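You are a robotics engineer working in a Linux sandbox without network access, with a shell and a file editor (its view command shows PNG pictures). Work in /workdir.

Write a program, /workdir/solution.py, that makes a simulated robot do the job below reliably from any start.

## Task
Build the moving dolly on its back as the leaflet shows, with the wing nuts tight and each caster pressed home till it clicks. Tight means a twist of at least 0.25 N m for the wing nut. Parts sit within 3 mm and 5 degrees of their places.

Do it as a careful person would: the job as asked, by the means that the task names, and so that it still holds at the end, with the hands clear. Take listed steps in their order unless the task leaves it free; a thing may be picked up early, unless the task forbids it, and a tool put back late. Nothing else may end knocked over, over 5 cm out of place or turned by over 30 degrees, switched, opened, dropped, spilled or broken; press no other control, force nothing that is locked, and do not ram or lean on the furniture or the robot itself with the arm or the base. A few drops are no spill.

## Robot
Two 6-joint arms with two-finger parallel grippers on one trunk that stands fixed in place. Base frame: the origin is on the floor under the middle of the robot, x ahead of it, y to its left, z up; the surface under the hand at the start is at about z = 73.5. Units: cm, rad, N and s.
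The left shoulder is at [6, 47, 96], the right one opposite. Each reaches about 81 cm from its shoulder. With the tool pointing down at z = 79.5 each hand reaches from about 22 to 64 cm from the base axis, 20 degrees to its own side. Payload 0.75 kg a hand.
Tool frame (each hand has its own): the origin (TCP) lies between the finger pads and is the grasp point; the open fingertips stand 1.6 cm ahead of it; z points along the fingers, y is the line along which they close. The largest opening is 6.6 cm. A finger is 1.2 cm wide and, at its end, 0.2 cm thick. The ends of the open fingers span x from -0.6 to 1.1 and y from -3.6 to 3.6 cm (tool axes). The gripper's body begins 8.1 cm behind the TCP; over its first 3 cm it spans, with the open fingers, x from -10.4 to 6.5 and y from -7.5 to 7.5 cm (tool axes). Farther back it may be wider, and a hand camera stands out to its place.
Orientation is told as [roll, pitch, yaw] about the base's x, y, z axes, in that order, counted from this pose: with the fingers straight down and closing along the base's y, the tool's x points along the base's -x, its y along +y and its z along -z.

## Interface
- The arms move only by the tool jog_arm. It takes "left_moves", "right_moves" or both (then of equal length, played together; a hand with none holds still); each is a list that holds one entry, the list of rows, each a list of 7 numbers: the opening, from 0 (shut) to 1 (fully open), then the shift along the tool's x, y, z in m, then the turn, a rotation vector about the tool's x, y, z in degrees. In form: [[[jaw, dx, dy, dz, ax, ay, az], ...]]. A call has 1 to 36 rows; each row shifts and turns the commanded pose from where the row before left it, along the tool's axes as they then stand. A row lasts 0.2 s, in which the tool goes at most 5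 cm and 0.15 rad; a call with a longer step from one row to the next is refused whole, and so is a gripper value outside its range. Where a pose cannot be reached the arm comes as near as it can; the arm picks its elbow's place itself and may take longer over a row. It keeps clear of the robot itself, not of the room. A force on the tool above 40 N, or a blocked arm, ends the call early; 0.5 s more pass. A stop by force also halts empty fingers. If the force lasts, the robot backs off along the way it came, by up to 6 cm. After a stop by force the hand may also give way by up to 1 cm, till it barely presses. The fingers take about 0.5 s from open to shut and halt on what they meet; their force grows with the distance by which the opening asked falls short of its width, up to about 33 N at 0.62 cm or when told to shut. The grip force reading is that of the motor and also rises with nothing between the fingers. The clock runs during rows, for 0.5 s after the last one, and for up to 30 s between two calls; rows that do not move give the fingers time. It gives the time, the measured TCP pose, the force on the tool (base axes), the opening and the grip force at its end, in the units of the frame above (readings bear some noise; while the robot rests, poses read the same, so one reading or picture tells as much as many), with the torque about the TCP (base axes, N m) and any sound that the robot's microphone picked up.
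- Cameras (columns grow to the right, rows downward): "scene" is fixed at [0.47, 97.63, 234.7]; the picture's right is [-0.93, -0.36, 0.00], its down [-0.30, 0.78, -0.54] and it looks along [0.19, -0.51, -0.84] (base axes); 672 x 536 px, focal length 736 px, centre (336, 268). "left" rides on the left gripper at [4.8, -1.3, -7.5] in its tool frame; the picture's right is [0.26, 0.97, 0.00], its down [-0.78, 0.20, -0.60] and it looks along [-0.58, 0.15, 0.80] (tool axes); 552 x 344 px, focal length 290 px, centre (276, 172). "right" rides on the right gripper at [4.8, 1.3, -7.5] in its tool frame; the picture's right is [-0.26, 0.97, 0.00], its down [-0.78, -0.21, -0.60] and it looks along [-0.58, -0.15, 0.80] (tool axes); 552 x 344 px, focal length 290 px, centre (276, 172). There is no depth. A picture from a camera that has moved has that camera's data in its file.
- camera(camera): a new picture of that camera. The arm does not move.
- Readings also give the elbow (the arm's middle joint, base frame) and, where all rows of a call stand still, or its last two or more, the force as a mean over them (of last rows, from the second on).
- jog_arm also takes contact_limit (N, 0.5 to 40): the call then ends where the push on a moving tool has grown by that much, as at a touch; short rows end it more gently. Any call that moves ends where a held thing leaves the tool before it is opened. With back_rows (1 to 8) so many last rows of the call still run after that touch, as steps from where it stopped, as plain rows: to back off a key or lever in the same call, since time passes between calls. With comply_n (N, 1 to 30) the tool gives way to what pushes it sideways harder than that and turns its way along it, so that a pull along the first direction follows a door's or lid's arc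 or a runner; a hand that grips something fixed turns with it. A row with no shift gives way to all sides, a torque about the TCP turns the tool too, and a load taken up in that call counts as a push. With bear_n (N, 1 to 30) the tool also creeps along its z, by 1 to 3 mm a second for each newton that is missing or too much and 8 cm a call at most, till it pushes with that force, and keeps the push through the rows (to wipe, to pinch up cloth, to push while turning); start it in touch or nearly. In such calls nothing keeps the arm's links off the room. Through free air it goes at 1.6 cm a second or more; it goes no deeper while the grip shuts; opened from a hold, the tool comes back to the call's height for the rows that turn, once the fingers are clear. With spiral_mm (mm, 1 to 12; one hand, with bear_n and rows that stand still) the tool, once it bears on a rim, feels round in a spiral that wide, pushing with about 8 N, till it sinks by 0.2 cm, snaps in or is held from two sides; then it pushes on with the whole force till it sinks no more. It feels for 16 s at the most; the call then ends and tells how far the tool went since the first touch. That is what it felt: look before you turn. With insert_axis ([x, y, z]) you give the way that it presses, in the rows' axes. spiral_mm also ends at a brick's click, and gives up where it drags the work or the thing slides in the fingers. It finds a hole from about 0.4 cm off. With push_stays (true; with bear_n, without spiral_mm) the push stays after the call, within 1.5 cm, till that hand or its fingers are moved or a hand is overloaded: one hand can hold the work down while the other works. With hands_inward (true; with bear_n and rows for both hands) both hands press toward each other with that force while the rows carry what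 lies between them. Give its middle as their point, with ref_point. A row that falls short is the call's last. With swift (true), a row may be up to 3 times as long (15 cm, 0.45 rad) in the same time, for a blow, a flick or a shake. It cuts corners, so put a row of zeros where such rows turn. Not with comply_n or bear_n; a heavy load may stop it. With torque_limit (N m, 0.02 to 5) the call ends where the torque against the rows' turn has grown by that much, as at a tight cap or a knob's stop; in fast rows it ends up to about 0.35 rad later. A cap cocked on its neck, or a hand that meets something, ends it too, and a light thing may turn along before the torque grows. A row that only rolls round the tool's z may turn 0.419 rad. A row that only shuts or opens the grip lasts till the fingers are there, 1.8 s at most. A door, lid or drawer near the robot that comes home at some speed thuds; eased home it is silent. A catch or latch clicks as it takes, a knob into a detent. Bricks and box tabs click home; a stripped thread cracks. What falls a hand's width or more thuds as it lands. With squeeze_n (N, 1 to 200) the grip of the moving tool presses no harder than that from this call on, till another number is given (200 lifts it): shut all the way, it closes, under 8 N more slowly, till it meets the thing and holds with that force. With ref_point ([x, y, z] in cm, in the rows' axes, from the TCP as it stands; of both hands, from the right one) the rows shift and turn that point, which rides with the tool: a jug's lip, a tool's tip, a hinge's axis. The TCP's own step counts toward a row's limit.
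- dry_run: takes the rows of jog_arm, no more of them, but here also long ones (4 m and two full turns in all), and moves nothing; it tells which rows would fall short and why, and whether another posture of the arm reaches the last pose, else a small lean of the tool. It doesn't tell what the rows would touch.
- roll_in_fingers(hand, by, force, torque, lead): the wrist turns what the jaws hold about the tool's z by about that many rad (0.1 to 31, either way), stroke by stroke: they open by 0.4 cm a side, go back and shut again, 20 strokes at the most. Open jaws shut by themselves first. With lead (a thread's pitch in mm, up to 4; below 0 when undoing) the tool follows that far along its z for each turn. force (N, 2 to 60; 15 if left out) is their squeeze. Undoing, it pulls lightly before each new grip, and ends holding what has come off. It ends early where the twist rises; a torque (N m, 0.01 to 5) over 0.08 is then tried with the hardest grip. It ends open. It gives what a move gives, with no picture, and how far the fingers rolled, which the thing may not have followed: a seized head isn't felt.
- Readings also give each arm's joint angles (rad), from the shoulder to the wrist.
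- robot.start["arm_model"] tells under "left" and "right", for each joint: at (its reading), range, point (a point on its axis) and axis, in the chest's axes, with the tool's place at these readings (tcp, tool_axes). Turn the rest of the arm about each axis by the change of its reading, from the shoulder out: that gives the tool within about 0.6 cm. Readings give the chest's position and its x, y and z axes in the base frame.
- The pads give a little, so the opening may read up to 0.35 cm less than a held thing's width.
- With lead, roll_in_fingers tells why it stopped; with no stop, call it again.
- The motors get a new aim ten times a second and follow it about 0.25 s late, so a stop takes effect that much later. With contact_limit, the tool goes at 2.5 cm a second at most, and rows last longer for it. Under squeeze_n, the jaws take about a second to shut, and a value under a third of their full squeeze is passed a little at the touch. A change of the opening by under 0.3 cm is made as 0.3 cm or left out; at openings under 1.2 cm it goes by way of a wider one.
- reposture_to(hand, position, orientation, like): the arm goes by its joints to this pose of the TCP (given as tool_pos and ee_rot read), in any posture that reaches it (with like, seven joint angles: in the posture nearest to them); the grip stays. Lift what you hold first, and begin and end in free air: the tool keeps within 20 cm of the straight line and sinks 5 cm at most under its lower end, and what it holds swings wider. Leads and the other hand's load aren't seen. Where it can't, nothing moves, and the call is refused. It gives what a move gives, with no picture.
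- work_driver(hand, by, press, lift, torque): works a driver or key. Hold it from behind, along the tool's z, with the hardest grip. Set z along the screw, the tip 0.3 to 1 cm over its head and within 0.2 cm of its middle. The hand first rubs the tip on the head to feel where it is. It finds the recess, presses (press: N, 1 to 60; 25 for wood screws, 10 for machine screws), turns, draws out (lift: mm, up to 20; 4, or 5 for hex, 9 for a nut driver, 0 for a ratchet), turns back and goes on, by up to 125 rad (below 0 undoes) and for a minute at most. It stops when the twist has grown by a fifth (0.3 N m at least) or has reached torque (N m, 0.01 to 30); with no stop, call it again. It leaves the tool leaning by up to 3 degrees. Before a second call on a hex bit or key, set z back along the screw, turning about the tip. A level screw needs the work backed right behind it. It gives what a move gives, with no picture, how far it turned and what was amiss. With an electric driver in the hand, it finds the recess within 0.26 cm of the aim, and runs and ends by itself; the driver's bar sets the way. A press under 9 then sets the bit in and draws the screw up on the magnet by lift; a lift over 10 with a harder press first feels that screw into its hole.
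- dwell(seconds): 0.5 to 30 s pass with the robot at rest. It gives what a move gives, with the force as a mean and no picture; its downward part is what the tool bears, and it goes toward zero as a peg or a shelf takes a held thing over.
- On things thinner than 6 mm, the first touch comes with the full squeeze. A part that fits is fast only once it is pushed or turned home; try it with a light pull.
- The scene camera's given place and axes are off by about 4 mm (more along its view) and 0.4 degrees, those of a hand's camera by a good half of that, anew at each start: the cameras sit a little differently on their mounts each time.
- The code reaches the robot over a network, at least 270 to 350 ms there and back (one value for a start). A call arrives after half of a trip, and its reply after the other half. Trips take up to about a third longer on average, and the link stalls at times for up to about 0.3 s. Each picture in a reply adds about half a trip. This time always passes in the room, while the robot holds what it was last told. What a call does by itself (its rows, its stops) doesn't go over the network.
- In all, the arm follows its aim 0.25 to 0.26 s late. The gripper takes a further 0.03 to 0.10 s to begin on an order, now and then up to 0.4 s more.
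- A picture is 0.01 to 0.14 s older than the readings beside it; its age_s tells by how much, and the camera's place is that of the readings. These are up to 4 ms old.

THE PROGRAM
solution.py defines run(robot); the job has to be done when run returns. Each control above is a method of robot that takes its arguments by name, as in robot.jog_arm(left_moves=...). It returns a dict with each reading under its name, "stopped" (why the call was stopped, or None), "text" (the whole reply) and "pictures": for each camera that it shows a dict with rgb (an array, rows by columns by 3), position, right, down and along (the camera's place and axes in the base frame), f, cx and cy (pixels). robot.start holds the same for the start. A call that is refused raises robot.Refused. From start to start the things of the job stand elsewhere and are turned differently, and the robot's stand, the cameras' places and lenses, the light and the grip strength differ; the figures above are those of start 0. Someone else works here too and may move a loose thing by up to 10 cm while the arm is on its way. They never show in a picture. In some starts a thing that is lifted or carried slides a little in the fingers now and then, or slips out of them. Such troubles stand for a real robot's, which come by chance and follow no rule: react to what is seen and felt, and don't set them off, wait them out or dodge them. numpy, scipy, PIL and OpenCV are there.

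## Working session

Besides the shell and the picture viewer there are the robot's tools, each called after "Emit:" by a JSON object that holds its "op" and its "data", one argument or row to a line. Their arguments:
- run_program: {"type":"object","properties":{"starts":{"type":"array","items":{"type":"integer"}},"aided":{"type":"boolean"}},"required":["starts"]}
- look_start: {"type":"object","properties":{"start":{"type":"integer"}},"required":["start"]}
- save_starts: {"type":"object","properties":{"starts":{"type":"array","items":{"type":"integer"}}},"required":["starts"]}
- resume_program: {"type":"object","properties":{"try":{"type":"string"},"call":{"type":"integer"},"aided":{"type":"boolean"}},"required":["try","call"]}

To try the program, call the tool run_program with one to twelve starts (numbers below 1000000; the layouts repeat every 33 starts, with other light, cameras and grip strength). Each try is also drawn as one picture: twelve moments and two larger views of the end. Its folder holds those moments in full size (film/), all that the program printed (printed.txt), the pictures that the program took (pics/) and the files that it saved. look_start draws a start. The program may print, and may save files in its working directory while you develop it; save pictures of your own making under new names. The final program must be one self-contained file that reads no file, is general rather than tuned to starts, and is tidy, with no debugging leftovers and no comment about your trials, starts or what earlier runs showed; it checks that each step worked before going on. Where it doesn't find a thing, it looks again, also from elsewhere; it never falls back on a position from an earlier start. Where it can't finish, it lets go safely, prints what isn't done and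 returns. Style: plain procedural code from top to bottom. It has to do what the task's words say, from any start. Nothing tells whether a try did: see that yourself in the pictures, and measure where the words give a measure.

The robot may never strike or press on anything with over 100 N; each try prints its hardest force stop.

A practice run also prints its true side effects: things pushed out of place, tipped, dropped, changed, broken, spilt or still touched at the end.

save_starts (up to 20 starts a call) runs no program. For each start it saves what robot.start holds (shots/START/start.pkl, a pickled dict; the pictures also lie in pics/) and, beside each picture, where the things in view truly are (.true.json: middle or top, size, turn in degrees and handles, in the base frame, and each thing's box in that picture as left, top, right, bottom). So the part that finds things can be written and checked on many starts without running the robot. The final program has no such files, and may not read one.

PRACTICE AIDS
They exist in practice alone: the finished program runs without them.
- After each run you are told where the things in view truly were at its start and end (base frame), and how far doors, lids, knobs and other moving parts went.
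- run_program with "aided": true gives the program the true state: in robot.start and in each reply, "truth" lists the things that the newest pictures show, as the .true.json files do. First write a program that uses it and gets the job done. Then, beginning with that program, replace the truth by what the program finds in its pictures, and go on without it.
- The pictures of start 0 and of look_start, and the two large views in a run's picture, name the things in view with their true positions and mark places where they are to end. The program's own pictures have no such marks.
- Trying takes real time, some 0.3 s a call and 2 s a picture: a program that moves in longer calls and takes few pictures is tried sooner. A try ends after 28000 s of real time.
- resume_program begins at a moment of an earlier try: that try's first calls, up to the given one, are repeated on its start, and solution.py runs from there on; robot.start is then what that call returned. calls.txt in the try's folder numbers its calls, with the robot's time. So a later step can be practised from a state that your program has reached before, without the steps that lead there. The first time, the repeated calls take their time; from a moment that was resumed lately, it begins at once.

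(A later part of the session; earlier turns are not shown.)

View /tmp/ends0.png

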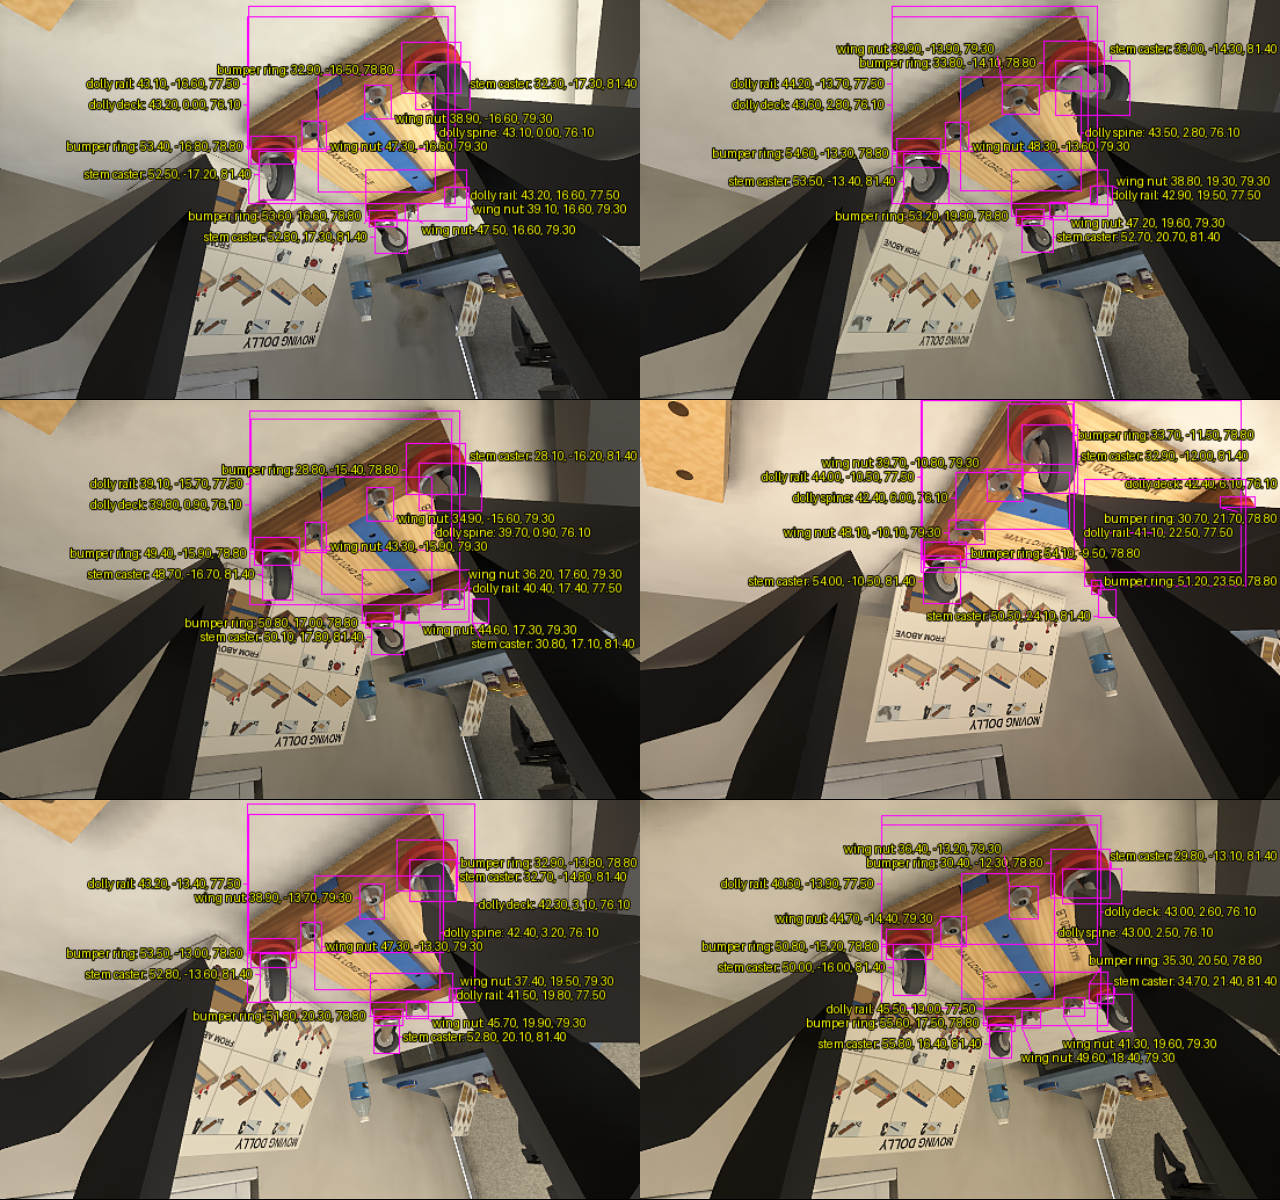

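View /tmp/ends1.png

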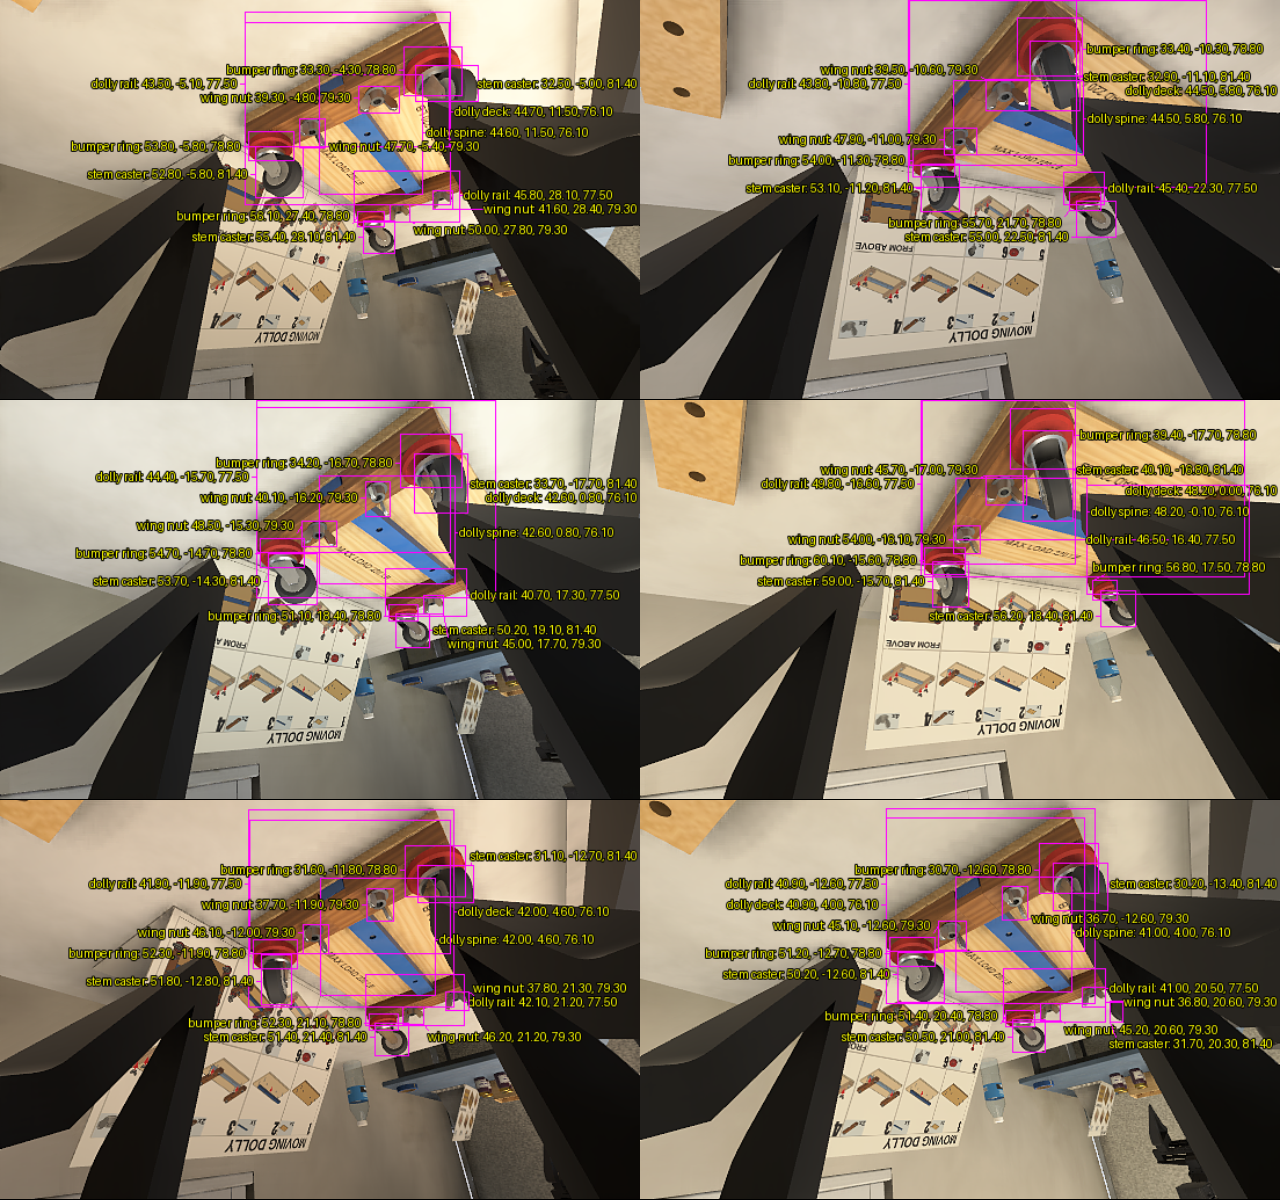

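```bash
cd /workdir && sed -n 1,22p solution.py && sed -n 583,842p solution.py
```

```text
"""Builds the moving dolly: spine, two rails, four wing nuts, four bumper rings, four casters.

Lengths are in cm and angles in rad; a pose is a 4 x 4 matrix in the base frame.
"""
from itertools import accumulate

import cv2
import numpy as np
from numpy.linalg import inv
from scipy.optimize import least_squares
from scipy.spatial import ConvexHull, cKDTree
from scipy.spatial.transform import Rotation

PI = np.pi
TABLE_Z = 73.5
SIDE = {'left': 1, 'right': -1}
RANDOM = np.random.default_rng(0)
STATE = {}


# ---------------------------------------------------------------- poses

PLAY = np.array([2.0, 5.5, 3.4, 2.6, 2.5, 2.6]) / 1000
GIVE = np.array([2.2, 2.2, 2.2, 10, 10, 10]) / 1000
SHOWS_FRICTION = np.array([False, True, True, True, True, False])


def take_reading(reply):
    for hand in SIDE:
        told = frame(Rotation.from_euler('xyz', reply[hand + '_ee_rot']).as_matrix(), reply[hand + '_tool_pos']) @ DOWN
        STATE[hand].update(q=inverse(hand, told), width=reply[hand + '_width'], grasp=reply[hand + '_grasp_force'],
                           force=np.array(reply[hand + '_force']), torque=np.array(reply[hand + '_wrist_torque']))
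    for thing in STATE['things']:
        if thing['held']:
            thing['T'] = tool_of(thing['held']) @ thing['grip']


def held_by(hand):
    return next((thing for thing in STATE['things'] if thing['held'] == hand), None)


def load_of(hand):
    return WEIGHT[held_by(hand)['kind']] if held_by(hand) else 0.0


def slack_of(hand, q):
    """How far each joint sags under gravity, and the play that friction leaves it to either side of that."""
    links, load = chain(hand, q), load_of(hand)
    elbow, wrist, tool = (((links[k] - links[0])[..., :3, 3] * links[0][..., :3, 0]).sum(-1) for k in (2, 3, 5))
    outer, sag = 0.328 * (wrist - elbow) + 0.246 * (tool - wrist), np.zeros(np.shape(q))
    sag[..., 1] = (0.447 * elbow + outer + 0.04 * load * tool) / 1000
    sag[..., 2] = (0.86 * outer + 0.04 * load * (tool - elbow)) / 1000
    return sag, PLAY + sag * [0, 0.43, 0.29, 0, 0, 0]


def felt_way(hand):
    """Where each joint stands in its play, by the motors' torques: from -1 to 1 in free air, beyond that in touch."""
    arm = STATE[hand]
    links, (sag, play) = chain(hand, arm['q']), slack_of(hand, arm['q'])
    wrist, tool, lift = links[3][:3, 3], links[5][:3, 3], [0, 0, load_of(hand)]
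    torque = np.array([(T[:3, 2] * SIDE[hand] if k in (0, 3, 5) else -T[:3, 1]) @
                       (arm['torque'] + (np.cross(wrist - T[:3, 3], arm['force']) + np.cross(tool - T[:3, 3], lift)) / 100)
                       for k, T in enumerate(links)]) + sag * [0, 29, 15, 0, 0, 0]
    friction = np.array([0.5, 0.31 + 66 * sag[1], 0.66, 0.07, 0.16, 0.08])
    way = (torque / friction).clip(-1, 1)
    return np.where(SHOWS_FRICTION | (abs(way) == 1), way + (torque - way * friction) * GIVE / play, 0)


def order_for(hand, q, way):
    sag, play = slack_of(hand, q)
    return forward(hand, q - sag + play * way)


def rest_for(hand, orders):
    """Where the joints come to rest in free air on a straight move to each of these orders."""
    q, asked = STATE[hand]['q'], inverse(hand, orders)
    sag, play = slack_of(hand, asked)
    return q.clip(asked + sag - play, asked + sag + play)


def send(hand, steps, opening=None, touching=False, **options):
    """Plays steps (shift and rotation vector in the tool's axes), then works out what the motors now aim at."""
    arm = STATE[hand]
    if opening is not None:
        arm['opening'] = float(np.clip(opening, 0, FULL_OPEN))
    for first in range(0, len(steps), 36):
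        some, before = np.array(steps[first:first + 36], float), arm['q']
        rows = np.c_[np.full(len(some), arm['opening'] / FULL_OPEN), some[:, :3] / 100, np.degrees(some[:, 3:])]
        reply = STATE['robot'].jog_arm(**{hand + '_moves': [rows.tolist()]}, **options)
        take_reading(reply)
        STATE['clicked'] |= any(word in reply['text'].partition('heard:')[2] for word in ('snap', 'click'))
        reply['short'] = 'out of reach' in reply['text']
        for step in some:
            arm['order'] = arm['order'] @ motion(step)
        if reply['stopped'] or reply['short']:
            break
    (sag, play), felt, moved = slack_of(hand, arm['q']), felt_way(hand), arm['q'] - before
    way = (inverse(hand, arm['order']) + sag - arm['q']) / play
    if reply['stopped'] or reply['short'] or 'bear_n' in options:
        way = felt
    elif not touching:
        trust = SHOWS_FRICTION * (1.0 if abs(moved[:5]).max() > 0.15 else 0.5)
        way = (1 - trust) * way.clip(-1, 1) + trust * felt.clip(-1, 1)
        way = np.where((abs(moved) > 0.003) & (abs(moved) < 0.15) & (way * moved > 0), np.sign(moved), way)
    arm.update(way=way, order=order_for(hand, arm['q'], way))
    return reply


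def went_through(reply):
    return not (reply['stopped'] or reply['short'])


def steps_between(A, B, step=4.5):
    six = six_of(inv(A) @ B)
    n = int(max(np.linalg.norm(six[:3]) / step, np.linalg.norm(six[3:]) / 0.14)) + 1
    poses = np.array([A @ motion(six * k / n) for k in range(n + 1)])
    return list(six_of(inv(poses[:-1]) @ poses[1:]))


def drive(hand, path, opening=None, **options):
    """Runs the joints along a path, leading each by its sag and play."""
    arm = STATE[hand]
    q, way, order, steps = arm['q'], arm['way'].clip(-1, 1), arm['order'], []
    for target in path:
        way, q = np.clip(way + (target - q) / 0.0015, -1, 1), target
        steps += steps_between(order, order_for(hand, q, way))
        order = order_for(hand, q, way)
    return send(hand, steps, opening, **options)


def glide(hand, T, step=1.5, **options):
    """Takes the tool to T in a straight line; False where that is out of reach or the call was stopped."""
    path = joints_for(hand, line(tool_of(hand), T, step))
    if path[:, 2].min() < 0.3 or path[:, 4].min() < 0.12 or abs(path[:, 5]).max() > 3.04:
        return False
    return went_through(drive(hand, path, **options))


def shove(hand, by, step=0.4, **options):
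    """Shifts the order by so much in the base's axes, without turning it."""
    n = int(np.linalg.norm(by) / step) + 1
    return send(hand, [np.r_[by @ STATE[hand]['order'][:3, :3] / n, 0, 0, 0]] * n, **options)


def nudge(hand, T, point=(0, 0, 1), step=0.4, **options):
    """Brings a point of the tool to where T has it by a plain shift, which the arm follows best."""
    goal = apply(T, point)
    best = goal - apply(tool_of(hand), point)
    for spread in (0.6, 0.25, 0.1, 0.04):
        tries = np.vstack([best, best + spread * RANDOM.normal(size=(300, 3))])
        off = apply(tool_at(hand, rest_for(hand, shift(*tries.T) @ STATE[hand]['order'])), point) - goal
        best = tries[(np.linalg.norm(off * [1, 1, 0.5], axis=1) + 0.03 * np.linalg.norm(tries, axis=1)).argmin()]
    shove(hand, best, step, **options)
    off = apply(tool_of(hand), point) - goal
    return off


def settle(hand, T, point=(0, 0, 1), across=0.08, height=0.15, tries=4):
    """Nudges till the point reads close to where T has it."""
    off = apply(tool_of(hand), point) - apply(T, point)
    for _ in range(tries):
        if np.hypot(*off[:2]) < across and abs(off[2]) < height:
            break
        off = nudge(hand, T, point)
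    return abs(off).max() < 0.5


def pressing(hand):
    """How hard the tool presses down beyond what friction reads as."""
    return STATE[hand]['force'][2] + load_of(hand) - 3.0


def give_under(hand, force):
    """How far the joints give when the fingers press straight down with this force."""
    links = chain(hand, STATE[hand]['q'])
    return GIVE * [(-SIDE[hand] * T[:3, 2] if k in (0, 3, 5) else T[:3, 1])
                   @ np.cross(links[5][:3, 3] - T[:3, 3], [0, 0, -force / 100])
                   for k, T in enumerate(links)]


def stroke(hand, by, force=0):
    """Moves the tool slowly by so much while it presses down."""
    path = joints_for(hand, line(tool_of(hand), shift(*by) @ tool_of(hand), 0.3))
    return went_through(drive(hand, path + give_under(hand, force), touching=True))


def haul(hand, by, force=0):
    """Moves the tool by so much along the table against a drag, adding to the order what the soft joints give way."""
    arm, way, goal = STATE[hand], unit(by), tool_of(hand)[:3, 3] + by
    for _ in range(16):
        rest = (goal - tool_of(hand)[:3, 3]) @ way
        if rest < 0.45 or apart(arm['order'], forward(hand, arm['q'])) > 5.5 or np.hypot(*arm['force'][:2]) > 30:
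            break
        lift = 0.03 * (pressing(hand) - force) if force else 0
        if not went_through(shove(hand, way * min(rest, 1) + [0, 0, lift], 0.3, touching=True)):
            break


def ease(hand):
    """Takes the strain out of the joints, so that the arm has no reason to creep."""
    arm = STATE[hand]
    send(hand, steps_between(arm['order'], order_for(hand, arm['q'], 0), 1.5))


def work_jaws(hand, opening, **options):
    return send(hand, np.zeros((2, 6)), opening, **options)


def roll(hand, angle, pace=0.4, **options):
    """Turns the wrist's last joint alone; a positive angle is clockwise, seen from the arm."""
    n = int(abs(angle) / pace) + 1
    return send(hand, [np.zeros(6)] * ('opening' in options) + [[0, 0, 0, 0, 0, angle / n]] * n, **options)


def joint_line(hand, qa, qb):
    tools = forward(hand, np.linspace(qa, qb, 9))
    steps = six_of(inv(tools[:-1]) @ tools[1:])
    n = int(8 * max(np.linalg.norm(steps[:, :3], axis=1).max() / 3.2, np.linalg.norm(steps[:, 3:], axis=1).max() / 0.12)) + 1
    return np.linspace(qa, qb, n + 1)[1:]


def raised(hand, q, z):
    """The arm's joints with the tool at least at height z, drawn in as far as the reach needs."""
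    T = tool_at(hand, q)
    inward = unit(np.array([6, 47 * SIDE[hand]]) - T[:2, 3])
    for draw in (0, 1, 2, 4, 6):
        up = joints_for(hand, shift(*(inward * draw), max(z - T[2, 3], 0)) @ T)
        if up[2] > 0.4:
            break
    return up.clip(np.minimum(JOINT_LOW, q), np.maximum(JOINT_HIGH, q))


def path_gaps(room, hand, path, opening):
    gaps, load = hand_gap(room, hand, path, opening), held_by(hand)
    if load:
        gaps = np.minimum(gaps, gap_at(room, apply(tool_at(hand, path) @ load['grip'], CLOUDS[load['kind']])).min(axis=-1))
    return gaps


def routes(hand, qa, qb):
    """Ways from one posture to another, as lists of postures, the lowest and shortest first."""
    found = []
    for z in (0, 82, 83.5, 85, 87, 89, 92, 96, 101):
        ua, ub = raised(hand, qa, z), raised(hand, qb, z)
        middles = ((ua + ub) / 2 + np.outer((0, 0.25, -0.25), (0, -1, 1, 0, 0, 0))).clip(JOINT_LOW, JOINT_HIGH)
        found += [np.array([qa, ua, middle, ub, qb]) for middle in middles]
    return sorted(found, key=lambda stops: tool_at(hand, stops)[:, 2, 3].max() + 3 * abs(np.diff(stops, axis=0)).sum())


def travel(hand, T, opening=None):
    """Takes the tool to T over the things on the table, by the lowest way that leaves room."""
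    arm, room = STATE[hand], room_for(steep=1)
    qa, qb = arm['q'], joints_for(hand, T)
    best = (-np.inf, None)
    for stops in routes(hand, qa, qb):
        path = np.vstack([joint_line(hand, a, b) for a, b in zip(stops, stops[1:]) if abs(a - b).max() > 1e-4] + [[qb]])
        fine = np.vstack([[qa], np.linspace(np.vstack([[qa], path[:-1]]), path, 4, axis=1)[:, 1:].reshape(-1, 6)])
        gaps, tools = path_gaps(room, hand, fine, max(arm['width'], opening or 0)), tool_at(hand, fine)
        needed = np.minimum(gaps[0] + 0.5 * apart(tools, tools[0]), gaps[-1] + 0.5 * apart(tools, tools[-1])) - 0.4
        spare = (gaps - np.minimum(needed, 2.2)).min()
        if spare > best[0] + 0.2 or spare >= 0:
            best = (spare, path)
        if spare >= 0:
            break
    return went_through(drive(hand, best[1], opening))


def park(hand):
    if not STATE[hand]['parked']:
        STATE[hand]['parked'] = travel(hand, shift(27, 52 * SIDE[hand], 100) @ DOWN, FULL_OPEN)


def take_turn(hand):
    """One arm works at a time; the other waits at its own side."""
    park('left' if hand == 'right' else 'right')
    STATE[hand]['parked'] = False


# ---------------------------------------------------------------- looking

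ERROR_SPREAD = np.array([.012, .006, .006] + [.04] * 3 + [.25, .25, .7] + [.06] * 3 + [.004] * 3)
```

```bash
cd /workdir && sed -n 1675,2030p solution.py
```

```text
        move_assembly(deck)
    return False


def holds(hand):
    """Whether the fingers still hold their part; if not, it has to be looked for."""
    thing, arm = held_by(hand), STATE[hand]
    if thing and not (arm['grasp'] > 1.5 and abs(arm['width'] - thing['width'] + 0.1) < 0.55):
        forget(thing)
        work_jaws(hand, min(arm['width'] + 1, FULL_OPEN), squeeze_n=200)
        glide(hand, tool_of(hand) @ shift(z=-BACK_OFF))
    return held_by(hand) is not None


# ---------------------------------------------------------------- taking and setting down

SQUEEZE = dict(spine=200, rail=200, nut=200, ring=4, caster=200)
HANDY_SPOT = (36, 28)
# The opening at which fingertips that are a little too low meet a wing nut's flange.
FLANGE = 2.3
# How far over a top a part may be let go, where the fingertips would otherwise meet that top first.
DROPS = (0, 0.5)


def over_deck(thing):
    return (abs(apply(inv(STATE['deck']['T']), thing['T'][:3, 3]))[:2] < (20, 13.5)).all()


def resists_pull(hand):
    """Whether the held part stays down under a light pull."""
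    ease(hand)
    low = tool_of(hand)[2, 3]
    stroke(hand, (0, 0, 0.2))
    for _ in range(8):
        if tool_of(hand)[2, 3] > low + 0.6 or felt_way(hand)[1:3].mean() < -1.4:
            break
        shove(hand, np.array([0, 0, 0.2]), 0.1, touching=True)
    resists = tool_of(hand)[2, 3] <= low + 0.6
    ease(hand)
    return resists


def take(move):
    """Shuts the fingers on a thing as planned. False where it lies otherwise than the plan had it, or isn't felt."""
    thing, hand, opening = move['thing'], move['hand'], move['opening']
    grasp, planned = move['grasp'] @ rolled(move['roll']), thing['T']
    take_turn(hand)
    if not travel(hand, planned @ grasp @ shift(z=-BACK_OFF), FULL_OPEN):
        return False
    view = look(hand)
    take_in(view)
    if not any(t is thing for t in STATE['things']) or not refit(thing, view, 0.5):
        forget(thing)
        return False
    hemmed_in = np.isinf(pose_costs(room_for(thing), hand, levelled(thing) @ grasp, opening, -0.1))
    if hemmed_in or apart(thing['T'] @ grasp, planned @ grasp) > 2:
        return False
    glide(hand, thing['T'] @ grasp @ shift(z=-2.6), opening=opening)
    if not refit(thing, look(hand), 0.2):
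        forget(thing)
        return False
    nudge(hand, thing['T'] @ grasp @ shift(z=-1.3))
    settle(hand, thing['T'] @ grasp @ shift(z=-1.3), across=0.2, height=0.6, tries=2)
    nudge(hand, thing['T'] @ grasp)
    if not settle(hand, thing['T'] @ grasp, across=0.15, height=0.17, tries=3):
        glide(hand, tool_of(hand) @ shift(z=-BACK_OFF))
        return False
    work_jaws(hand, 0, squeeze_n=SQUEEZE[thing['kind']])
    if thing['kind'] == 'nut' and abs(STATE[hand]['width'] - FLANGE) < 0.3:
        work_jaws(hand, opening)
        nudge(hand, shift(z=0.3) @ tool_of(hand))
        work_jaws(hand, 0)
    grip = rolled(move['roll'] - kept_roll(thing['kind'], move['roll'])) @ inv(tool_of(hand)) @ thing['T']
    thing.update(held=hand, width=move['width'], grip=shift(y=-(grip @ move['grasp'] @ inv(TO_PINCH))[1, 3]) @ grip)
    return holds(hand)


def is_caught(hand):
    """Whether the part just taken is fast on the assembly."""
    thing = held_by(hand)
    return over_deck(thing) and thing['T'][2, 3] > TABLE_Z + DECK_TOP + 2.4 and resists_pull(hand)


def lift(hand):
    """Lifts the part just taken and looks how it lies in the fingers. False where it doesn't come along."""
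    thing = held_by(hand)
    glide(hand, shift(z=BACK_OFF) @ tool_of(hand))
    if holds(hand) and not refit_grip(hand, look(hand)):
        glide(hand, shift(z=0.2 - BACK_OFF) @ tool_of(hand))
        let_go(hand)
        forget(thing)
    return holds(hand)


def let_go(hand):
    thing = held_by(hand)
    thing['held'] = None
    work_jaws(hand, min(thing['width'] + 1.0, FULL_OPEN), squeeze_n=200)
    glide(hand, tool_of(hand) @ shift(z=-BACK_OFF))


def set_down(hand, place=None):
    """Lays the held part down at the given place or, where the grip doesn't allow that, at another."""
    thing, room = held_by(hand), room_for()
    places, costs = spare_places(room, thing['kind'])
    if place is not None:
        places, costs = np.vstack([[place], places]), np.r_[-20, costs]
    places, opening = places[:, None] @ ALIKE[thing['kind']], min(thing['width'] + 0.8, FULL_OPEN)
    tools = places @ inv(thing['grip'])
    costs = np.array([costs[:, None] + 20 * drop + pose_costs(room, hand, shift(z=drop) @ tools, opening, -0.1) for drop in DROPS])
    if np.isinf(costs.min(initial=np.inf)):
        return lower_here(hand)
    d, k, alike = np.unravel_index(costs.argmin(), costs.shape)
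    place = places[k, alike]
    travel(hand, shift(z=3) @ place @ inv(thing['grip']))
    if not holds(hand):
        return
    refit_grip(hand, look(hand))
    T = shift(z=DROPS[d]) @ place @ inv(thing['grip'])
    glide(hand, shift(z=1) @ T)
    for height in (0.1, 0):
        if tool_of(hand)[2, 3] > T[2, 3] + 0.25 and pressing(hand) < 5:
            nudge(hand, shift(z=height) @ T)
    if holds(hand):
        thing['T'] = shift(*thing['T'][:2, 3] - place[:2, 3]) @ place
        let_go(hand)
        if not refit(thing, look(hand), 0.4):
            forget(thing)


def lower_here(hand):
    """Lets the held part down onto whatever is under it, in whatever attitude it has."""
    thing = held_by(hand)
    points = apply(thing['T'], CLOUDS[thing['kind']])
    glide(hand, shift(z=0.1 - (points[:, 2] - room_for()['tops'][cells_of(points)]).min()) @ tool_of(hand), 0.5)
    let_go(hand)
    forget(thing)


TIP_LEANS = (ALL_ROUND[:, None] @ ry(np.radians([0, 12, -12, 24, -24, 36, -36, 48, -48])) @ DOWN
             @ shift(-0.3, 0, -1.59)).reshape(-1, 4, 4)


def is_fixed(thing):
    return thing['seat'] is not None or thing is STATE['deck']


def fingertip_costs(thing, points, ways, hands=tuple(SIDE)):
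    """Costs by hand, point and lean of having shut fingertips at points by a thing, and of going on from there."""
    tools = shift(*apply(thing['T'], points).T)[:, None] @ TIP_LEANS
    before, after = room_for(), room_for(*assembly() if is_fixed(thing) else [thing])
    return np.array([pose_costs(before, hand, tools, 0) + pose_costs(after, hand, shift(*np.transpose(ways))[:, None] @ tools, 0)
                     for hand in hands])


def set_fingertips(thing, point, by=(0, 0, 0), hands=tuple(SIDE)):
    """Brings shut fingertips to a point by a thing, leaning so that they can go on by so much. Returns the hand."""
    costs = fingertip_costs(thing, [point], [by], hands)[:, 0]
    h, k = np.unravel_index(costs.argmin(), costs.shape)
    hand = hands[h]
    if np.isinf(costs.min()):
        return None
    take_turn(hand)
    travel(hand, shift(*apply(thing['T'], point)) @ TIP_LEANS[k] @ shift(z=-BACK_OFF), FULL_OPEN)
    if not (refit_assembly(look(hand), 0.5) if is_fixed(thing) else refit(thing, look(hand), 0.5)):
        return None
    T = shift(*apply(thing['T'], point)) @ TIP_LEANS[k]
    work_jaws(hand, 0)
    glide(hand, T @ shift(z=-1.2))
    nudge(hand, T)
    settle(hand, T, across=0.2, tries=2)
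    return hand


def slide(thing, point, by, force=0, hands=tuple(SIDE)):
    """Slides a thing by so much along the table, with fingertips beside it or, given a force, on its top."""
    hand = set_fingertips(thing, point, by, hands)
    if hand:
        if force:
            stroke(hand, (0, 0, -0.5), force)
        haul(hand, by, force)
        ease(hand)
        glide(hand, tool_of(hand) @ shift(z=-BACK_OFF))
        work_jaws(hand, FULL_OPEN)
    return hand


def push_deck(distance):
    """Pushes the deck away by its near edge."""
    deck = STATE['deck']
    hand = slide(deck, (0, -13.7, 0.8), deck['T'][:3, 1] * (distance + 0.9))
    if hand:
        move_assembly(deck['T'] @ shift(y=distance))
        find_assembly(hand)


def draw_deck(hand, distance):
    """Draws the deck's end on this hand's side closer, by the seated spine."""
    deck, end = STATE['deck'], -SIDE[hand]
    if slide(deck, (12 * end, 2.7, DECK_TOP + 0.6), -deck['T'][:3, 1] * (distance + 0.9), hands=[hand]):
        move_assembly(deck['T'] @ shift(-11 * end) @ rz(-end * distance / 23) @ shift(11 * end))
        find_assembly(hand)


def drag(thing, point, by, force):
    """Slides a loose part, then looks where it has got to."""
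    hand = slide(thing, point, by, force)
    if hand:
        thing['T'] = shift(*by * 0.9) @ thing['T']
        stand_back(hand, thing['T'][:3, 3], 24)
    if not (hand and refit(thing, look(hand), 1.5)):
        forget(thing)


def free_spine(spine):
    """Draws the spine out from under the robot's platform, after making room for that where the deck is in the way."""
    def gap():
        return -apply(inv(STATE['deck']['T']), spine['T'][:3, 3])[1] - 14

    wanted = np.clip(23.5 - spine['T'][0, 3], 1.5, 6)
    if gap() < wanted + 1.5 and apart(STATE['deck']['T'], STATE['deck at first']) < 1:
        push_deck(min(wanted + 2 - gap(), 3.3))
    drag(spine, (0, 0.5 * np.sign(spine['T'][0, 1]), 1.3), np.array([np.clip(gap() - 2, 1, wanted), 0, 0]), 9)


def free_part(thing):
    """Slides a part to where fingers can take it: pushed from behind, or else dragged by its top, a ring by its hole."""
    kind, room = thing['kind'], room_for(thing)
    ways = np.vstack([ALL_ROUND[:, :3, 0] * far for far in (2, 4, 6)])
    costs = grasp_costs(room, kind, (shift(*ways.T) @ thing['T'])[:, None] @ ALIKE[kind]).min(axis=(0, 2, 3))
    if np.isinf(costs.min()):
        costs = 3 * np.linalg.norm(abs(thing['T'][:3, 3] + ways)[:, :2] - HANDY_SPOT, axis=1)
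    blocked = [max(sunk(shift(*way * k) @ thing['T'], kind, room['tops']).max() for k in (0.5, 1)) > 0.6 for way in ways]
    costs += np.where(blocked, np.inf, np.linalg.norm(ways, axis=1))
    heart, points = apply(thing['T'], HEART.get(kind, (0, 0, 0))), apply(thing['T'], CLOUDS[kind])
    behind = heart + unit(ways) * (((points - heart) @ unit(ways).T).min(axis=0) - 0.7)[:, None]
    behind[:, 2] = points[:, 2].min() + 0.45
    behind, pushes = apply(inv(thing['T']), behind), ways + 0.7 * unit(ways)
    push_costs = costs + fingertip_costs(thing, behind, pushes).min(axis=(0, 2)) + RANDOM.uniform(0, 3, len(ways))
    if np.isinf(costs.min()):
        forget(thing)
    elif np.isfinite(push_costs.min()) and kind != 'ring':
        drag(thing, behind[push_costs.argmin()], pushes[push_costs.argmin()], 0)
    else:
        top = np.r_[heart[:2], room_for()['tops'][cells_of(heart)] + 0.5]
        drag(thing, apply(inv(thing['T']), top), ways[costs.argmin()], 0 if kind == 'ring' else 6)


# ---------------------------------------------------------------- seating parts

# How far over its seat a part first meets what it goes on, and the point of it that has to line up.
ENTRY = dict(spine=PEG_TOP - DECK_TOP, rail=STUD_TOP - DECK_TOP, nut=STUD_TOP - DECK_TOP - RAIL_TOP, ring=BOSS_TOP - RAIL_TOP,
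             caster=STEM - COLLAR)
MATING = dict(spine=(0, 0, -0.8), rail=(0, 0, 0), nut=(0, 0, 0), ring=(0, 0, -0.7), caster=(0, 0, -STEM))
# How low a part has to be brought before it is let go.
LOW_ENOUGH = dict(spine=0.3, rail=0.9, ring=0.3, caster=0.85)
# A part that seems no farther than this from its place is on its pins; one that isn't lies much farther off.
NEAR_ENOUGH = dict(spine=0.65, rail=0.6, nut=0.8, ring=0.8, caster=0.8)
PLAY_IN_SEAT = dict(spine=0.04, rail=0.1, ring=0.1)


def off_seat(thing, seat):
    return six_of(inv(seat_at(thing['kind'], seat)) @ thing['T'])


def astray(thing, seat):
    """How far the farthest point of a part is beside or above its place; a round part may be turned as it likes."""
    off, points = inv(seat_at(thing['kind'], seat)) @ thing['T'], CLOUDS[thing['kind']]
    if ALIKE_IN_SEAT[thing['kind']] is ALL_ROUND:
        off = off @ rz(-yaw_of(off))
    return np.linalg.norm(np.maximum(apply(off, points) - points, [-np.inf, -np.inf, 0]), axis=1).max()


def over_seat(thing, seat, height):
    """The tool's pose that has the held part so high over its seat, and the point of the tool that has to be there."""
    return shift(z=height) @ seat_at(thing['kind'], seat) @ inv(thing['grip']), apply(thing['grip'], MATING[thing['kind']])


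def askew(thing):
    """Whether a nut has turned or slid so far in the fingers that the wrist can't spin it on its stud."""
    return thing['kind'] == 'nut' and (lean_of(thing['grip'] @ DOWN) > 0.15 or np.hypot(*thing['grip'][:2, 3]) > 0.5)


def line_up(hand, seat):
    """Brings the held part just over its seat. Returns the seat, turned as the part is to sit in it, or None."""
    thing = held_by(hand)
    kind = thing['kind']
    seats = seat @ ALIKE_IN_SEAT[kind]
    tools = shift(z=LET_GO[kind]) @ seat_at(kind, seat) @ ALIKE_IN_SEAT[kind] @ inv(thing['grip'])
    costs = pose_costs(room_for(), hand, tools, min(thing['width'] + 0.8, FULL_OPEN), -0.2)
    if kind == 'nut':
        costs += 3 * abs(joints_for(hand, tools)[:, 5] - 2.3 * SIDE[hand])
    seat = seats[costs.argmin()]
    if np.isinf(costs.min()) or askew(thing) or not travel(hand, over_seat(thing, seat, ENTRY[kind] + 3)[0]):
        return None
    for height, slack in ((1.5, 0.5), (0.7, 0.15), (0.7, 0.1)):
        if not holds(hand):
            return None
        view = look(hand)
        if not refit_grip(hand, view, slack * 2) or askew(thing):
            return None
        if not refit_assembly(view, slack):
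            find_assembly(hand)
            return None
        T, point = over_seat(thing, seat, ENTRY[kind] + height)
        if height < 1 and np.linalg.norm(six_of(inv(T) @ tool_of(hand))[3:] * [1, 1, 1.5]) < 0.02:
            nudge(hand, T, point)
            break
        glide(hand, T, 0.7)
    for height in (0.4, 0.3, 0.22, 0.15):
        off = apply(tool_of(hand), point) - apply(over_seat(thing, seat, ENTRY[kind])[0], point)
        if np.hypot(*off[:2]) > 0.07 or off[2] > 0.5:
            nudge(hand, over_seat(thing, seat, ENTRY[kind] + height)[0], point)
    return seat if holds(hand) else None


def feel_round(hand):
    down = tool_of(hand)[:3, :3].T @ [0, 0, -1]
    send(hand, np.zeros((3, 6)), bear_n=6, spiral_mm=5, insert_axis=down.tolist())


def wiggle(hand):
    """Circles and twists the held part a little, to free it where it binds."""
    order, angles = STATE[hand]['order'], np.arange(17) * PI / 4
    size = np.sin(np.linspace(0, PI, 17)) ** 0.5
    poses = shift(0.2 * size * np.cos(angles), 0.2 * size * np.sin(angles)) @ level_at(order)
    poses = poses @ rz(0.035 * size * np.sin(1.5 * angles)) @ inv(level_at(order)) @ order
    send(hand, six_of(inv(poses[:-1]) @ poses[1:]), touching=True)


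def lower_in(hand, seat):
    """Lowers the held part onto its pins, feeling for them where it rests on their ends, and looks whether it is down."""
    thing = held_by(hand)
    entry, low = ENTRY[thing['kind']], LOW_ENOUGH[thing['kind']]
    if off_seat(thing, seat)[2] > entry - 0.4:
        nudge(hand, *over_seat(thing, seat, entry - 0.4), 0.2, touching=True)
    remedies = [feel_round, wiggle]
    for _ in range(12):
        height = off_seat(thing, seat)[2]
        if not holds(hand):
            return False
        if height < low or np.hypot(*off_seat(thing, seat)[:2]) > 0.75:
            break
        if pressing(hand) < 4:
            shove(hand, np.array([0, 0, -min(height - LET_GO[thing['kind']], 0.35 if height > entry - 0.5 else 0.9)]), 0.3,
                  touching=True)
        elif remedies:
            remedies.pop(0 if height > entry - 0.45 else -1)(hand)
        else:
            break
    view = look(hand)
    refit_grip(hand, view)
    refit_assembly(view, 0.3)
    return astray(thing, seat) < low + 0.5
```

```bash
cd /workdir && sed -n 2030,2356p solution.py; cat build.py; cat sum.sh; ls src; stat -c '%y %n' runs/036_start200/solution.py runs/036_start200/film.png runs/035_start123/film.png old/final_036.py
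```

```text
def press_till_click(hand):
    for force in range(11, 52, 5):
        if STATE['clicked'] or pressing(hand) > 27 or not stroke(hand, (0, 0, 0), force):
            break
    ease(hand)
    return STATE['clicked']


def sight_part(hand, thing, seat, released):
    """The better of two fits of a part that was let go: in its seat, or as it was released over that."""
    kind, view = thing['kind'], look(hand)
    if not refit_assembly(view, 0.3) and find_assembly(hand):
        view = look(hand)
    home = seat_at(kind, seat)
    trials = [fit_loose(view, dict(thing, T=home), 0.1, 0.2 if kind in ('nut', 'caster') else 0.01, 0.01),
              fit_loose(view, dict(thing, T=home @ released), 0.4, 0.1, 0.08)]
    return max(trials, key=lambda t: t['match'] + 0.05 * (t is trials[0]))


def inspect(hand, thing, seat, fast):
    """Counts a part to the assembly if it was felt to be fast or is seen in its place, from up to three sides."""
    kind = thing['kind']
    if ALIKE_IN_SEAT[kind] is ALL_ROUND:
        seat = seat @ rz(yaw_of(inv(seat_at(kind, seat)) @ thing['T']))
    released, thing['T'] = inv(seat_at(kind, seat)) @ thing['T'], seat_at(kind, seat)
    for attempt in range(3):
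        stand_back(hand, thing['T'][:3, 3], 18 + 2 * attempt, attempt > 0)
        seen = sight_part(hand, thing, seat, released)
        sits = matches(seen) and astray(seen, seat) < NEAR_ENOUGH[kind]
        if sits or fast:
            thing.update(seat=seat, T=seen['T'] if sits else seat_at(kind, seat))
            return True
    thing['T'] = seen['T']
    if not matches(seen):
        forget(thing)
    return False


# ---------------------------------------------------------------- screwing a wing nut down

PITCH, TIGHT = 0.125, 0.45
# The openings that clear and that catch the wings, the angle at which the fingers meet these, and the run-up.
WIDE, NARROW, CATCH, RUN_UP = 5.8, 2.7, 1.0, 0.75


def wrist_roll(hand):
    return -SIDE[hand] * STATE[hand]['q'][5]


def start_nut(hand, seat):
    """Sets the held nut on its stud and gives it the first turn. True where it has caught the thread."""
    nut = held_by(hand)
    nudge(hand, *over_seat(nut, seat, ENTRY['nut'] - 0.15), 0.15, touching=True)
    for _ in range(4):
        if pressing(hand) > 2.5:
            break
        shove(hand, np.array([0, 0, -0.2]), 0.1, touching=True)
    if np.hypot(*off_seat(nut, seat)[:2]) > 0.22 or pressing(hand) > 18:
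        return False
    roll(hand, min(PI + 0.6, 2.9 - wrist_roll(hand)), 0.25, touching=True)
    return resists_pull(hand) and holds(hand)


def sight_nut(hand, nut, seat):
    """Finds how the wings stand. False where the stud is in plain view with no nut on it."""
    view = look(hand)
    refit_assembly(view, 0.3)
    nut['T'] = shift(z=off_seat(nut, seat)[2].clip(0, ENTRY['nut'])) @ level_at(seat_at('nut', seat)) @ rz(yaw_of(nut['T']))
    best = max((fit_loose(view, dict(nut, T=nut['T'] @ rz(turn)), 0.08, 0.15, 0.02) for turn in np.arange(-4, 4) * PI / 8),
               key=merit)
    if matches(best):
        nut['T'] = level_at(nut['T']) @ rz(yaw_of(best['T']))
    return best['match'] > 0.3 or best['seen'] < 20


def centre_on(hand, seat):
    """Sets the open fingers upright round the stud, at the height of the wings."""
    T = shift(z=2.94) @ level_at(seat_at('nut', seat)) @ rz(yaw_of(tool_of(hand) @ DOWN)) @ DOWN
    if lean_of(tool_of(hand) @ DOWN) > 0.05:
        glide(hand, T, 0.5)
    if apart(tool_of(hand), T) > 0.22:
        settle(hand, T, across=0.15, height=0.2, tries=2)
        ease(hand)


def tighten(hand):
    """Turns on in small steps while the twist rises."""
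    for _ in range(9):
        if abs(STATE[hand]['torque'][2]) > TIGHT or wrist_roll(hand) > 3.0:
            break
        roll(hand, 0.035, touching=True)
    return abs(STATE[hand]['torque'][2]) > TIGHT


def screw_down(hand, nut, seat):
    """Pushes the wings round with the parted fingers, half a turn a stroke, till the nut is tight."""
    height, tight, nut['held'] = min(ENTRY['nut'] - PITCH / 2, off_seat(nut, seat)[2] + 0.15), False, None
    work_jaws(hand, WIDE)
    for count in range(30):
        if count % 3 == 0 and not sight_nut(hand, nut, seat):
            break
        centre_on(hand, seat)
        wings = yaw_of(inv(tool_of(hand)) @ nut['T'])
        roll(hand, (wrist_roll(hand) + wings + CATCH - RUN_UP + 2.9) % PI - 2.9 - wrist_roll(hand), opening=WIDE)
        begun = wrist_roll(hand)
        reply = roll(hand, min(PI + RUN_UP, 2.7 - begun), 0.4 if height > 0.24 else 0.085, opening=NARROW, torque_limit=0.15,
                     touching=True)
        tight = bool(reply['stopped']) and tighten(hand)
        height -= (wrist_roll(hand) - begun - RUN_UP) / (2 * PI) * PITCH
        nut['T'] = shift(z=max(height, 0)) @ level_at(seat_at('nut', seat)) @ rz(yaw_of(tool_of(hand) @ rz(-CATCH)))
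        roll(hand, -0.3, 0.15, touching=True)
        work_jaws(hand, WIDE)
        if tight:
            break
    glide(hand, shift(z=BACK_OFF) @ tool_of(hand))
    return tight


# ---------------------------------------------------------------- the job

NAMES = dict(spine='spine', rail='rails', nut='wing nuts', ring='bumper rings', caster='casters')


def hand_for(y):
    return 'left' if y > STATE['deck']['T'][1, 3] else 'right'


def search(kind):
    """Looks for a missing part, first round the spot where one was missed, then all over the table."""
    def found():
        return len(all_of(kind)) >= COUNT[kind]

    if STATE['missed'] is not None:
        x, y = np.clip(STATE['missed'], (20, -58), (74, 58))
        for reach in (5, 14):
            if not found():
                survey(hand_for(y), patch(x - reach, x + reach, y - reach, y + reach), found)
    survey_table(found)


def put_in(hand, seat):
    """Takes the held part to its seat and makes it fast there. True once it is seen to sit."""
    thing = held_by(hand)
    kind = thing['kind']
    STATE['clicked'] = False
    for _ in range(4):
        turned = line_up(hand, seat)
        if turned is not None and (start_nut if kind == 'nut' else lower_in)(hand, turned):
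            return make_fast(hand, turned)
        if not holds(hand):
            return False
        if turned is not None:
            ease(hand)
            glide(hand, shift(z=ENTRY[kind] + 2 - off_seat(thing, turned)[2]) @ tool_of(hand), 0.7)
        if not holds(hand):
            return False
    set_down(hand)
    return False


def put_in_caught(hand, seat):
    """Goes on with a held part that is already caught on its seat; one that is caught elsewhere is left there."""
    thing = held_by(hand)
    turned = min(seat @ ALIKE_IN_SEAT[thing['kind']], key=lambda s: np.linalg.norm(off_seat(thing, s)[3:]))
    if np.hypot(*off_seat(thing, turned)[:2]) < 0.75 and (thing['kind'] == 'nut' or lower_in(hand, turned)):
        return make_fast(hand, turned)
    if holds(hand):
        let_go(hand)
        forget(thing)
    find_assembly(hand)
    return False


def make_fast(hand, seat):
    """Screws down, presses home or lets go of the part that is held in its seat. True once it is seen to sit."""
    thing = held_by(hand)
    kind = thing['kind']
    if kind == 'nut':
        fast = screw_down(hand, thing, seat)
    else:
        fast = kind == 'caster' and press_till_click(hand)
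        let_go(hand)
    if not inspect(hand, thing, seat, fast):
        return False
    if kind == 'nut' and not fast:
        thing['seat'] = None  # Till it is tight it counts as loose, and is taken hold of again.
    if kind == 'caster' and not fast and not press_wheel(thing):
        STATE['doubts'].append('a caster was pressed hard but not heard to click')
    return thing['seat'] is not None


def press_wheel(caster):
    """Presses on the wheel of a caster that hasn't clicked yet."""
    for _ in range(3):
        hand = None if STATE['clicked'] else set_fingertips(caster, np.add(WHEEL, (0, 0, 3.0)))
        if hand:
            stroke(hand, (0, 0, -0.5), 5)
            press_till_click(hand)
            glide(hand, tool_of(hand) @ shift(z=-BACK_OFF))
    return STATE['clicked']


def bring_studs_in_reach():
    """Draws an end of the deck a little closer where its hand could not stand upright over each stud."""
    room, seats = room_of([], 3), seats_of('nut')
    for _ in range(3):
        costs = [seat_costs(room, 'nut', seat).min() for seat in seats]
        if max(costs) > 5 and apart(STATE['deck']['T'], STATE['deck at first']) < 2.6:
            draw_deck('right' if seats[np.argmax(costs)][0, 3] > 0 else 'left', 3.0)


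def next_move(things, seat, mishaps):
    """The next move for the things, or for a neighbour that is in their way; None where no grasp will do."""
    whim = min(mishaps, 4)
    move = clearing_move(things, whim) if mishaps in (4, 9) else None
    return move or best_move(things, seat, whim) or righting_move(things, whim) or clearing_move(things, whim)


def mount(kind, seat):
    """Gets a part into a seat, with a fresh look and a new plan after each mishap."""
    mishaps = 0
    for _ in range(32):
        if mishaps > 15:
            break
        if len(all_of(kind)) < COUNT[kind]:
            search(kind)
        things = [t for t in loose(kind) if over_deck(t)] or loose(kind)
        if not things:
            mishaps += 3
        elif np.isinf(seat_costs(room_for(*things), kind, seat).min()):
            mishaps += 3
            x, y = seat_at(kind, seat)[:2, 3]
            survey(hand_for(y), patch(x - 6, x + 6, y - 6, y + 6))
            if kind != 'spine':
                bring_studs_in_reach()
        elif not (move := next_move(things, seat, mishaps)):
            mishaps += 1
            (free_spine if kind == 'spine' and things[0]['T'][0, 3] < 23 else free_part)(things[0])
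        elif not take(move):
            mishaps += 1
        elif is_caught(move['hand']):
            if put_in_caught(move['hand'], seat):
                return True
            mishaps += 1
        elif not lift(move['hand']):
            mishaps += 1
        elif move['place'] is not None:
            set_down(move['hand'], move['place'])
        elif put_in(move['hand'], seat):
            return True
        else:
            mishaps += 1
    return False


def wake(robot):
    STATE.update(robot=robot, things=[], white={}, clicked=False, doubts=[], missed=None)
    for hand in SIDE:
        STATE[hand] = dict(errors=np.zeros(15), opening=FULL_OPEN, parked=False)
    take_reading(robot.start)
    for hand in SIDE:
        arm, way = STATE[hand], felt_way(hand)
        arm.update(way=way, order=order_for(hand, arm['q'], way), mount=find_mount(hand, robot.start['pictures'][hand]))


def get_ready():
    sights = []
    if not (find_deck() and calibrate('right', sights) and calibrate('left', sights)):
        STATE['doubts'].append('the deck was not seen well enough')
        return False
    STATE['deck at first'] = STATE['deck']['T']
    place_leaflet(survey_table())
    survey_table(all_found)
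    return True


def build():
    """Mounts the parts in the leaflet's order. False where one of them can't be mounted."""
    for kind in STEPS:
        for seat in seats_of(kind):
            if not mount(kind, seat):
                return False
            if kind == 'spine':
                bring_studs_in_reach()
    return True


def clear_away():
    """Sets down whatever is still held and takes the hands up to their own sides."""
    for hand in SIDE:
        if held_by(hand):
            set_down(hand)
        park(hand)


def look_over():
    """A last look at each end of the dolly, from well clear of it."""
    for hand in SIDE:
        stand_back(hand, apply(STATE['deck']['T'], (-STUD_X * SIDE[hand], 0, 5)), 33)
        if not refit_assembly(look(hand), 0.6, 25):
            STATE['doubts'].append('the %s end does not look as it should' % hand)


def report():
    seated = [t['kind'] for t in STATE['things'] if t['seat'] is not None]
    undone = ['%d of the %d %s not mounted' % (COUNT[k] - seated.count(k), COUNT[k], NAMES[k])
              for k in STEPS if seated.count(k) < COUNT[k]]
    print('Not done: ' + '; '.join(undone + STATE['doubts']) if undone or STATE['doubts'] else 'The dolly is built.')


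def carry_out(stage):
    """Runs a stage of the job; where it breaks off, that goes into the report."""
    try:
        return stage()
    except (STATE['robot'].Refused, ValueError, IndexError, cv2.error) as trouble:
        STATE['doubts'].append('%s broke off (%s)' % (stage.__name__, trouble))
        return False


def run(robot):
    wake(robot)
    built = carry_out(get_ready) and carry_out(build)
    carry_out(clear_away)
    if built:
        carry_out(look_over)
    report()
import sys,glob,re
def source(parts,dev=True):
    s=''.join(open(p).read() for p in parts)
    if not dev: s=''.join(l for l in s.splitlines(True) if '# DEV' not in l)
    return s
if __name__=='__main__':
    a=sys.argv[1:]
    core=sorted(glob.glob('/workdir/src/p*.py'))
    if a==['final']: s=source(core,False)
    else: s=source(core+['/workdir/src/dev.py']+a)
    open('/workdir/solution.py','w').write(s)
    open('/workdir/lib.py','w').write(source(core+['/workdir/src/dev.py']))
    compile(s,'solution.py','exec')
#!/bin/bash
# short story of a run
grep -E "^(PLAN|REPLAN|MISHAPS|LOST|FORGET|RETRY|STATE done|STUCK|SEAT|tips|TIME|seat cost inf)|force on the tool passed|left the tool|blocked|out of reach|heard: [^s]" runs/$1/trace.txt | sed 's/ off\[[^]]*\]//; s/stopped in row [0-9]* ([a-z]* hand)://; s/(the readings.*//; s/ roll 0.00//; s/ None$//; s/^STATE //; s/  */ /g' | cut -c1-125 | awk '{ if ($0!=p) print; p=$0 }'
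dev.py
p1_geometry.py
p2_shapes.py
p3_vision.py
p4_room.py
p5_moves.py
p6a_looks.py
p6b_finding.py
p7_plans.py
p8_skills.py
p9_job.py
x1.py
x2.py
x3.py
x4.py
x5.py
x6.py
x7.py
x8.py
x9.py
xlib.py
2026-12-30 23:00:33.508056851 +0000 runs/036_start200/solution.py
1970-01-01 00:00:00.000000000 +0000 runs/036_start200/film.png
1970-01-01 00:00:00.000000000 +0000 runs/035_start123/film.png
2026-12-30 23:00:16.279521328 +0000 old/final_036.py
```

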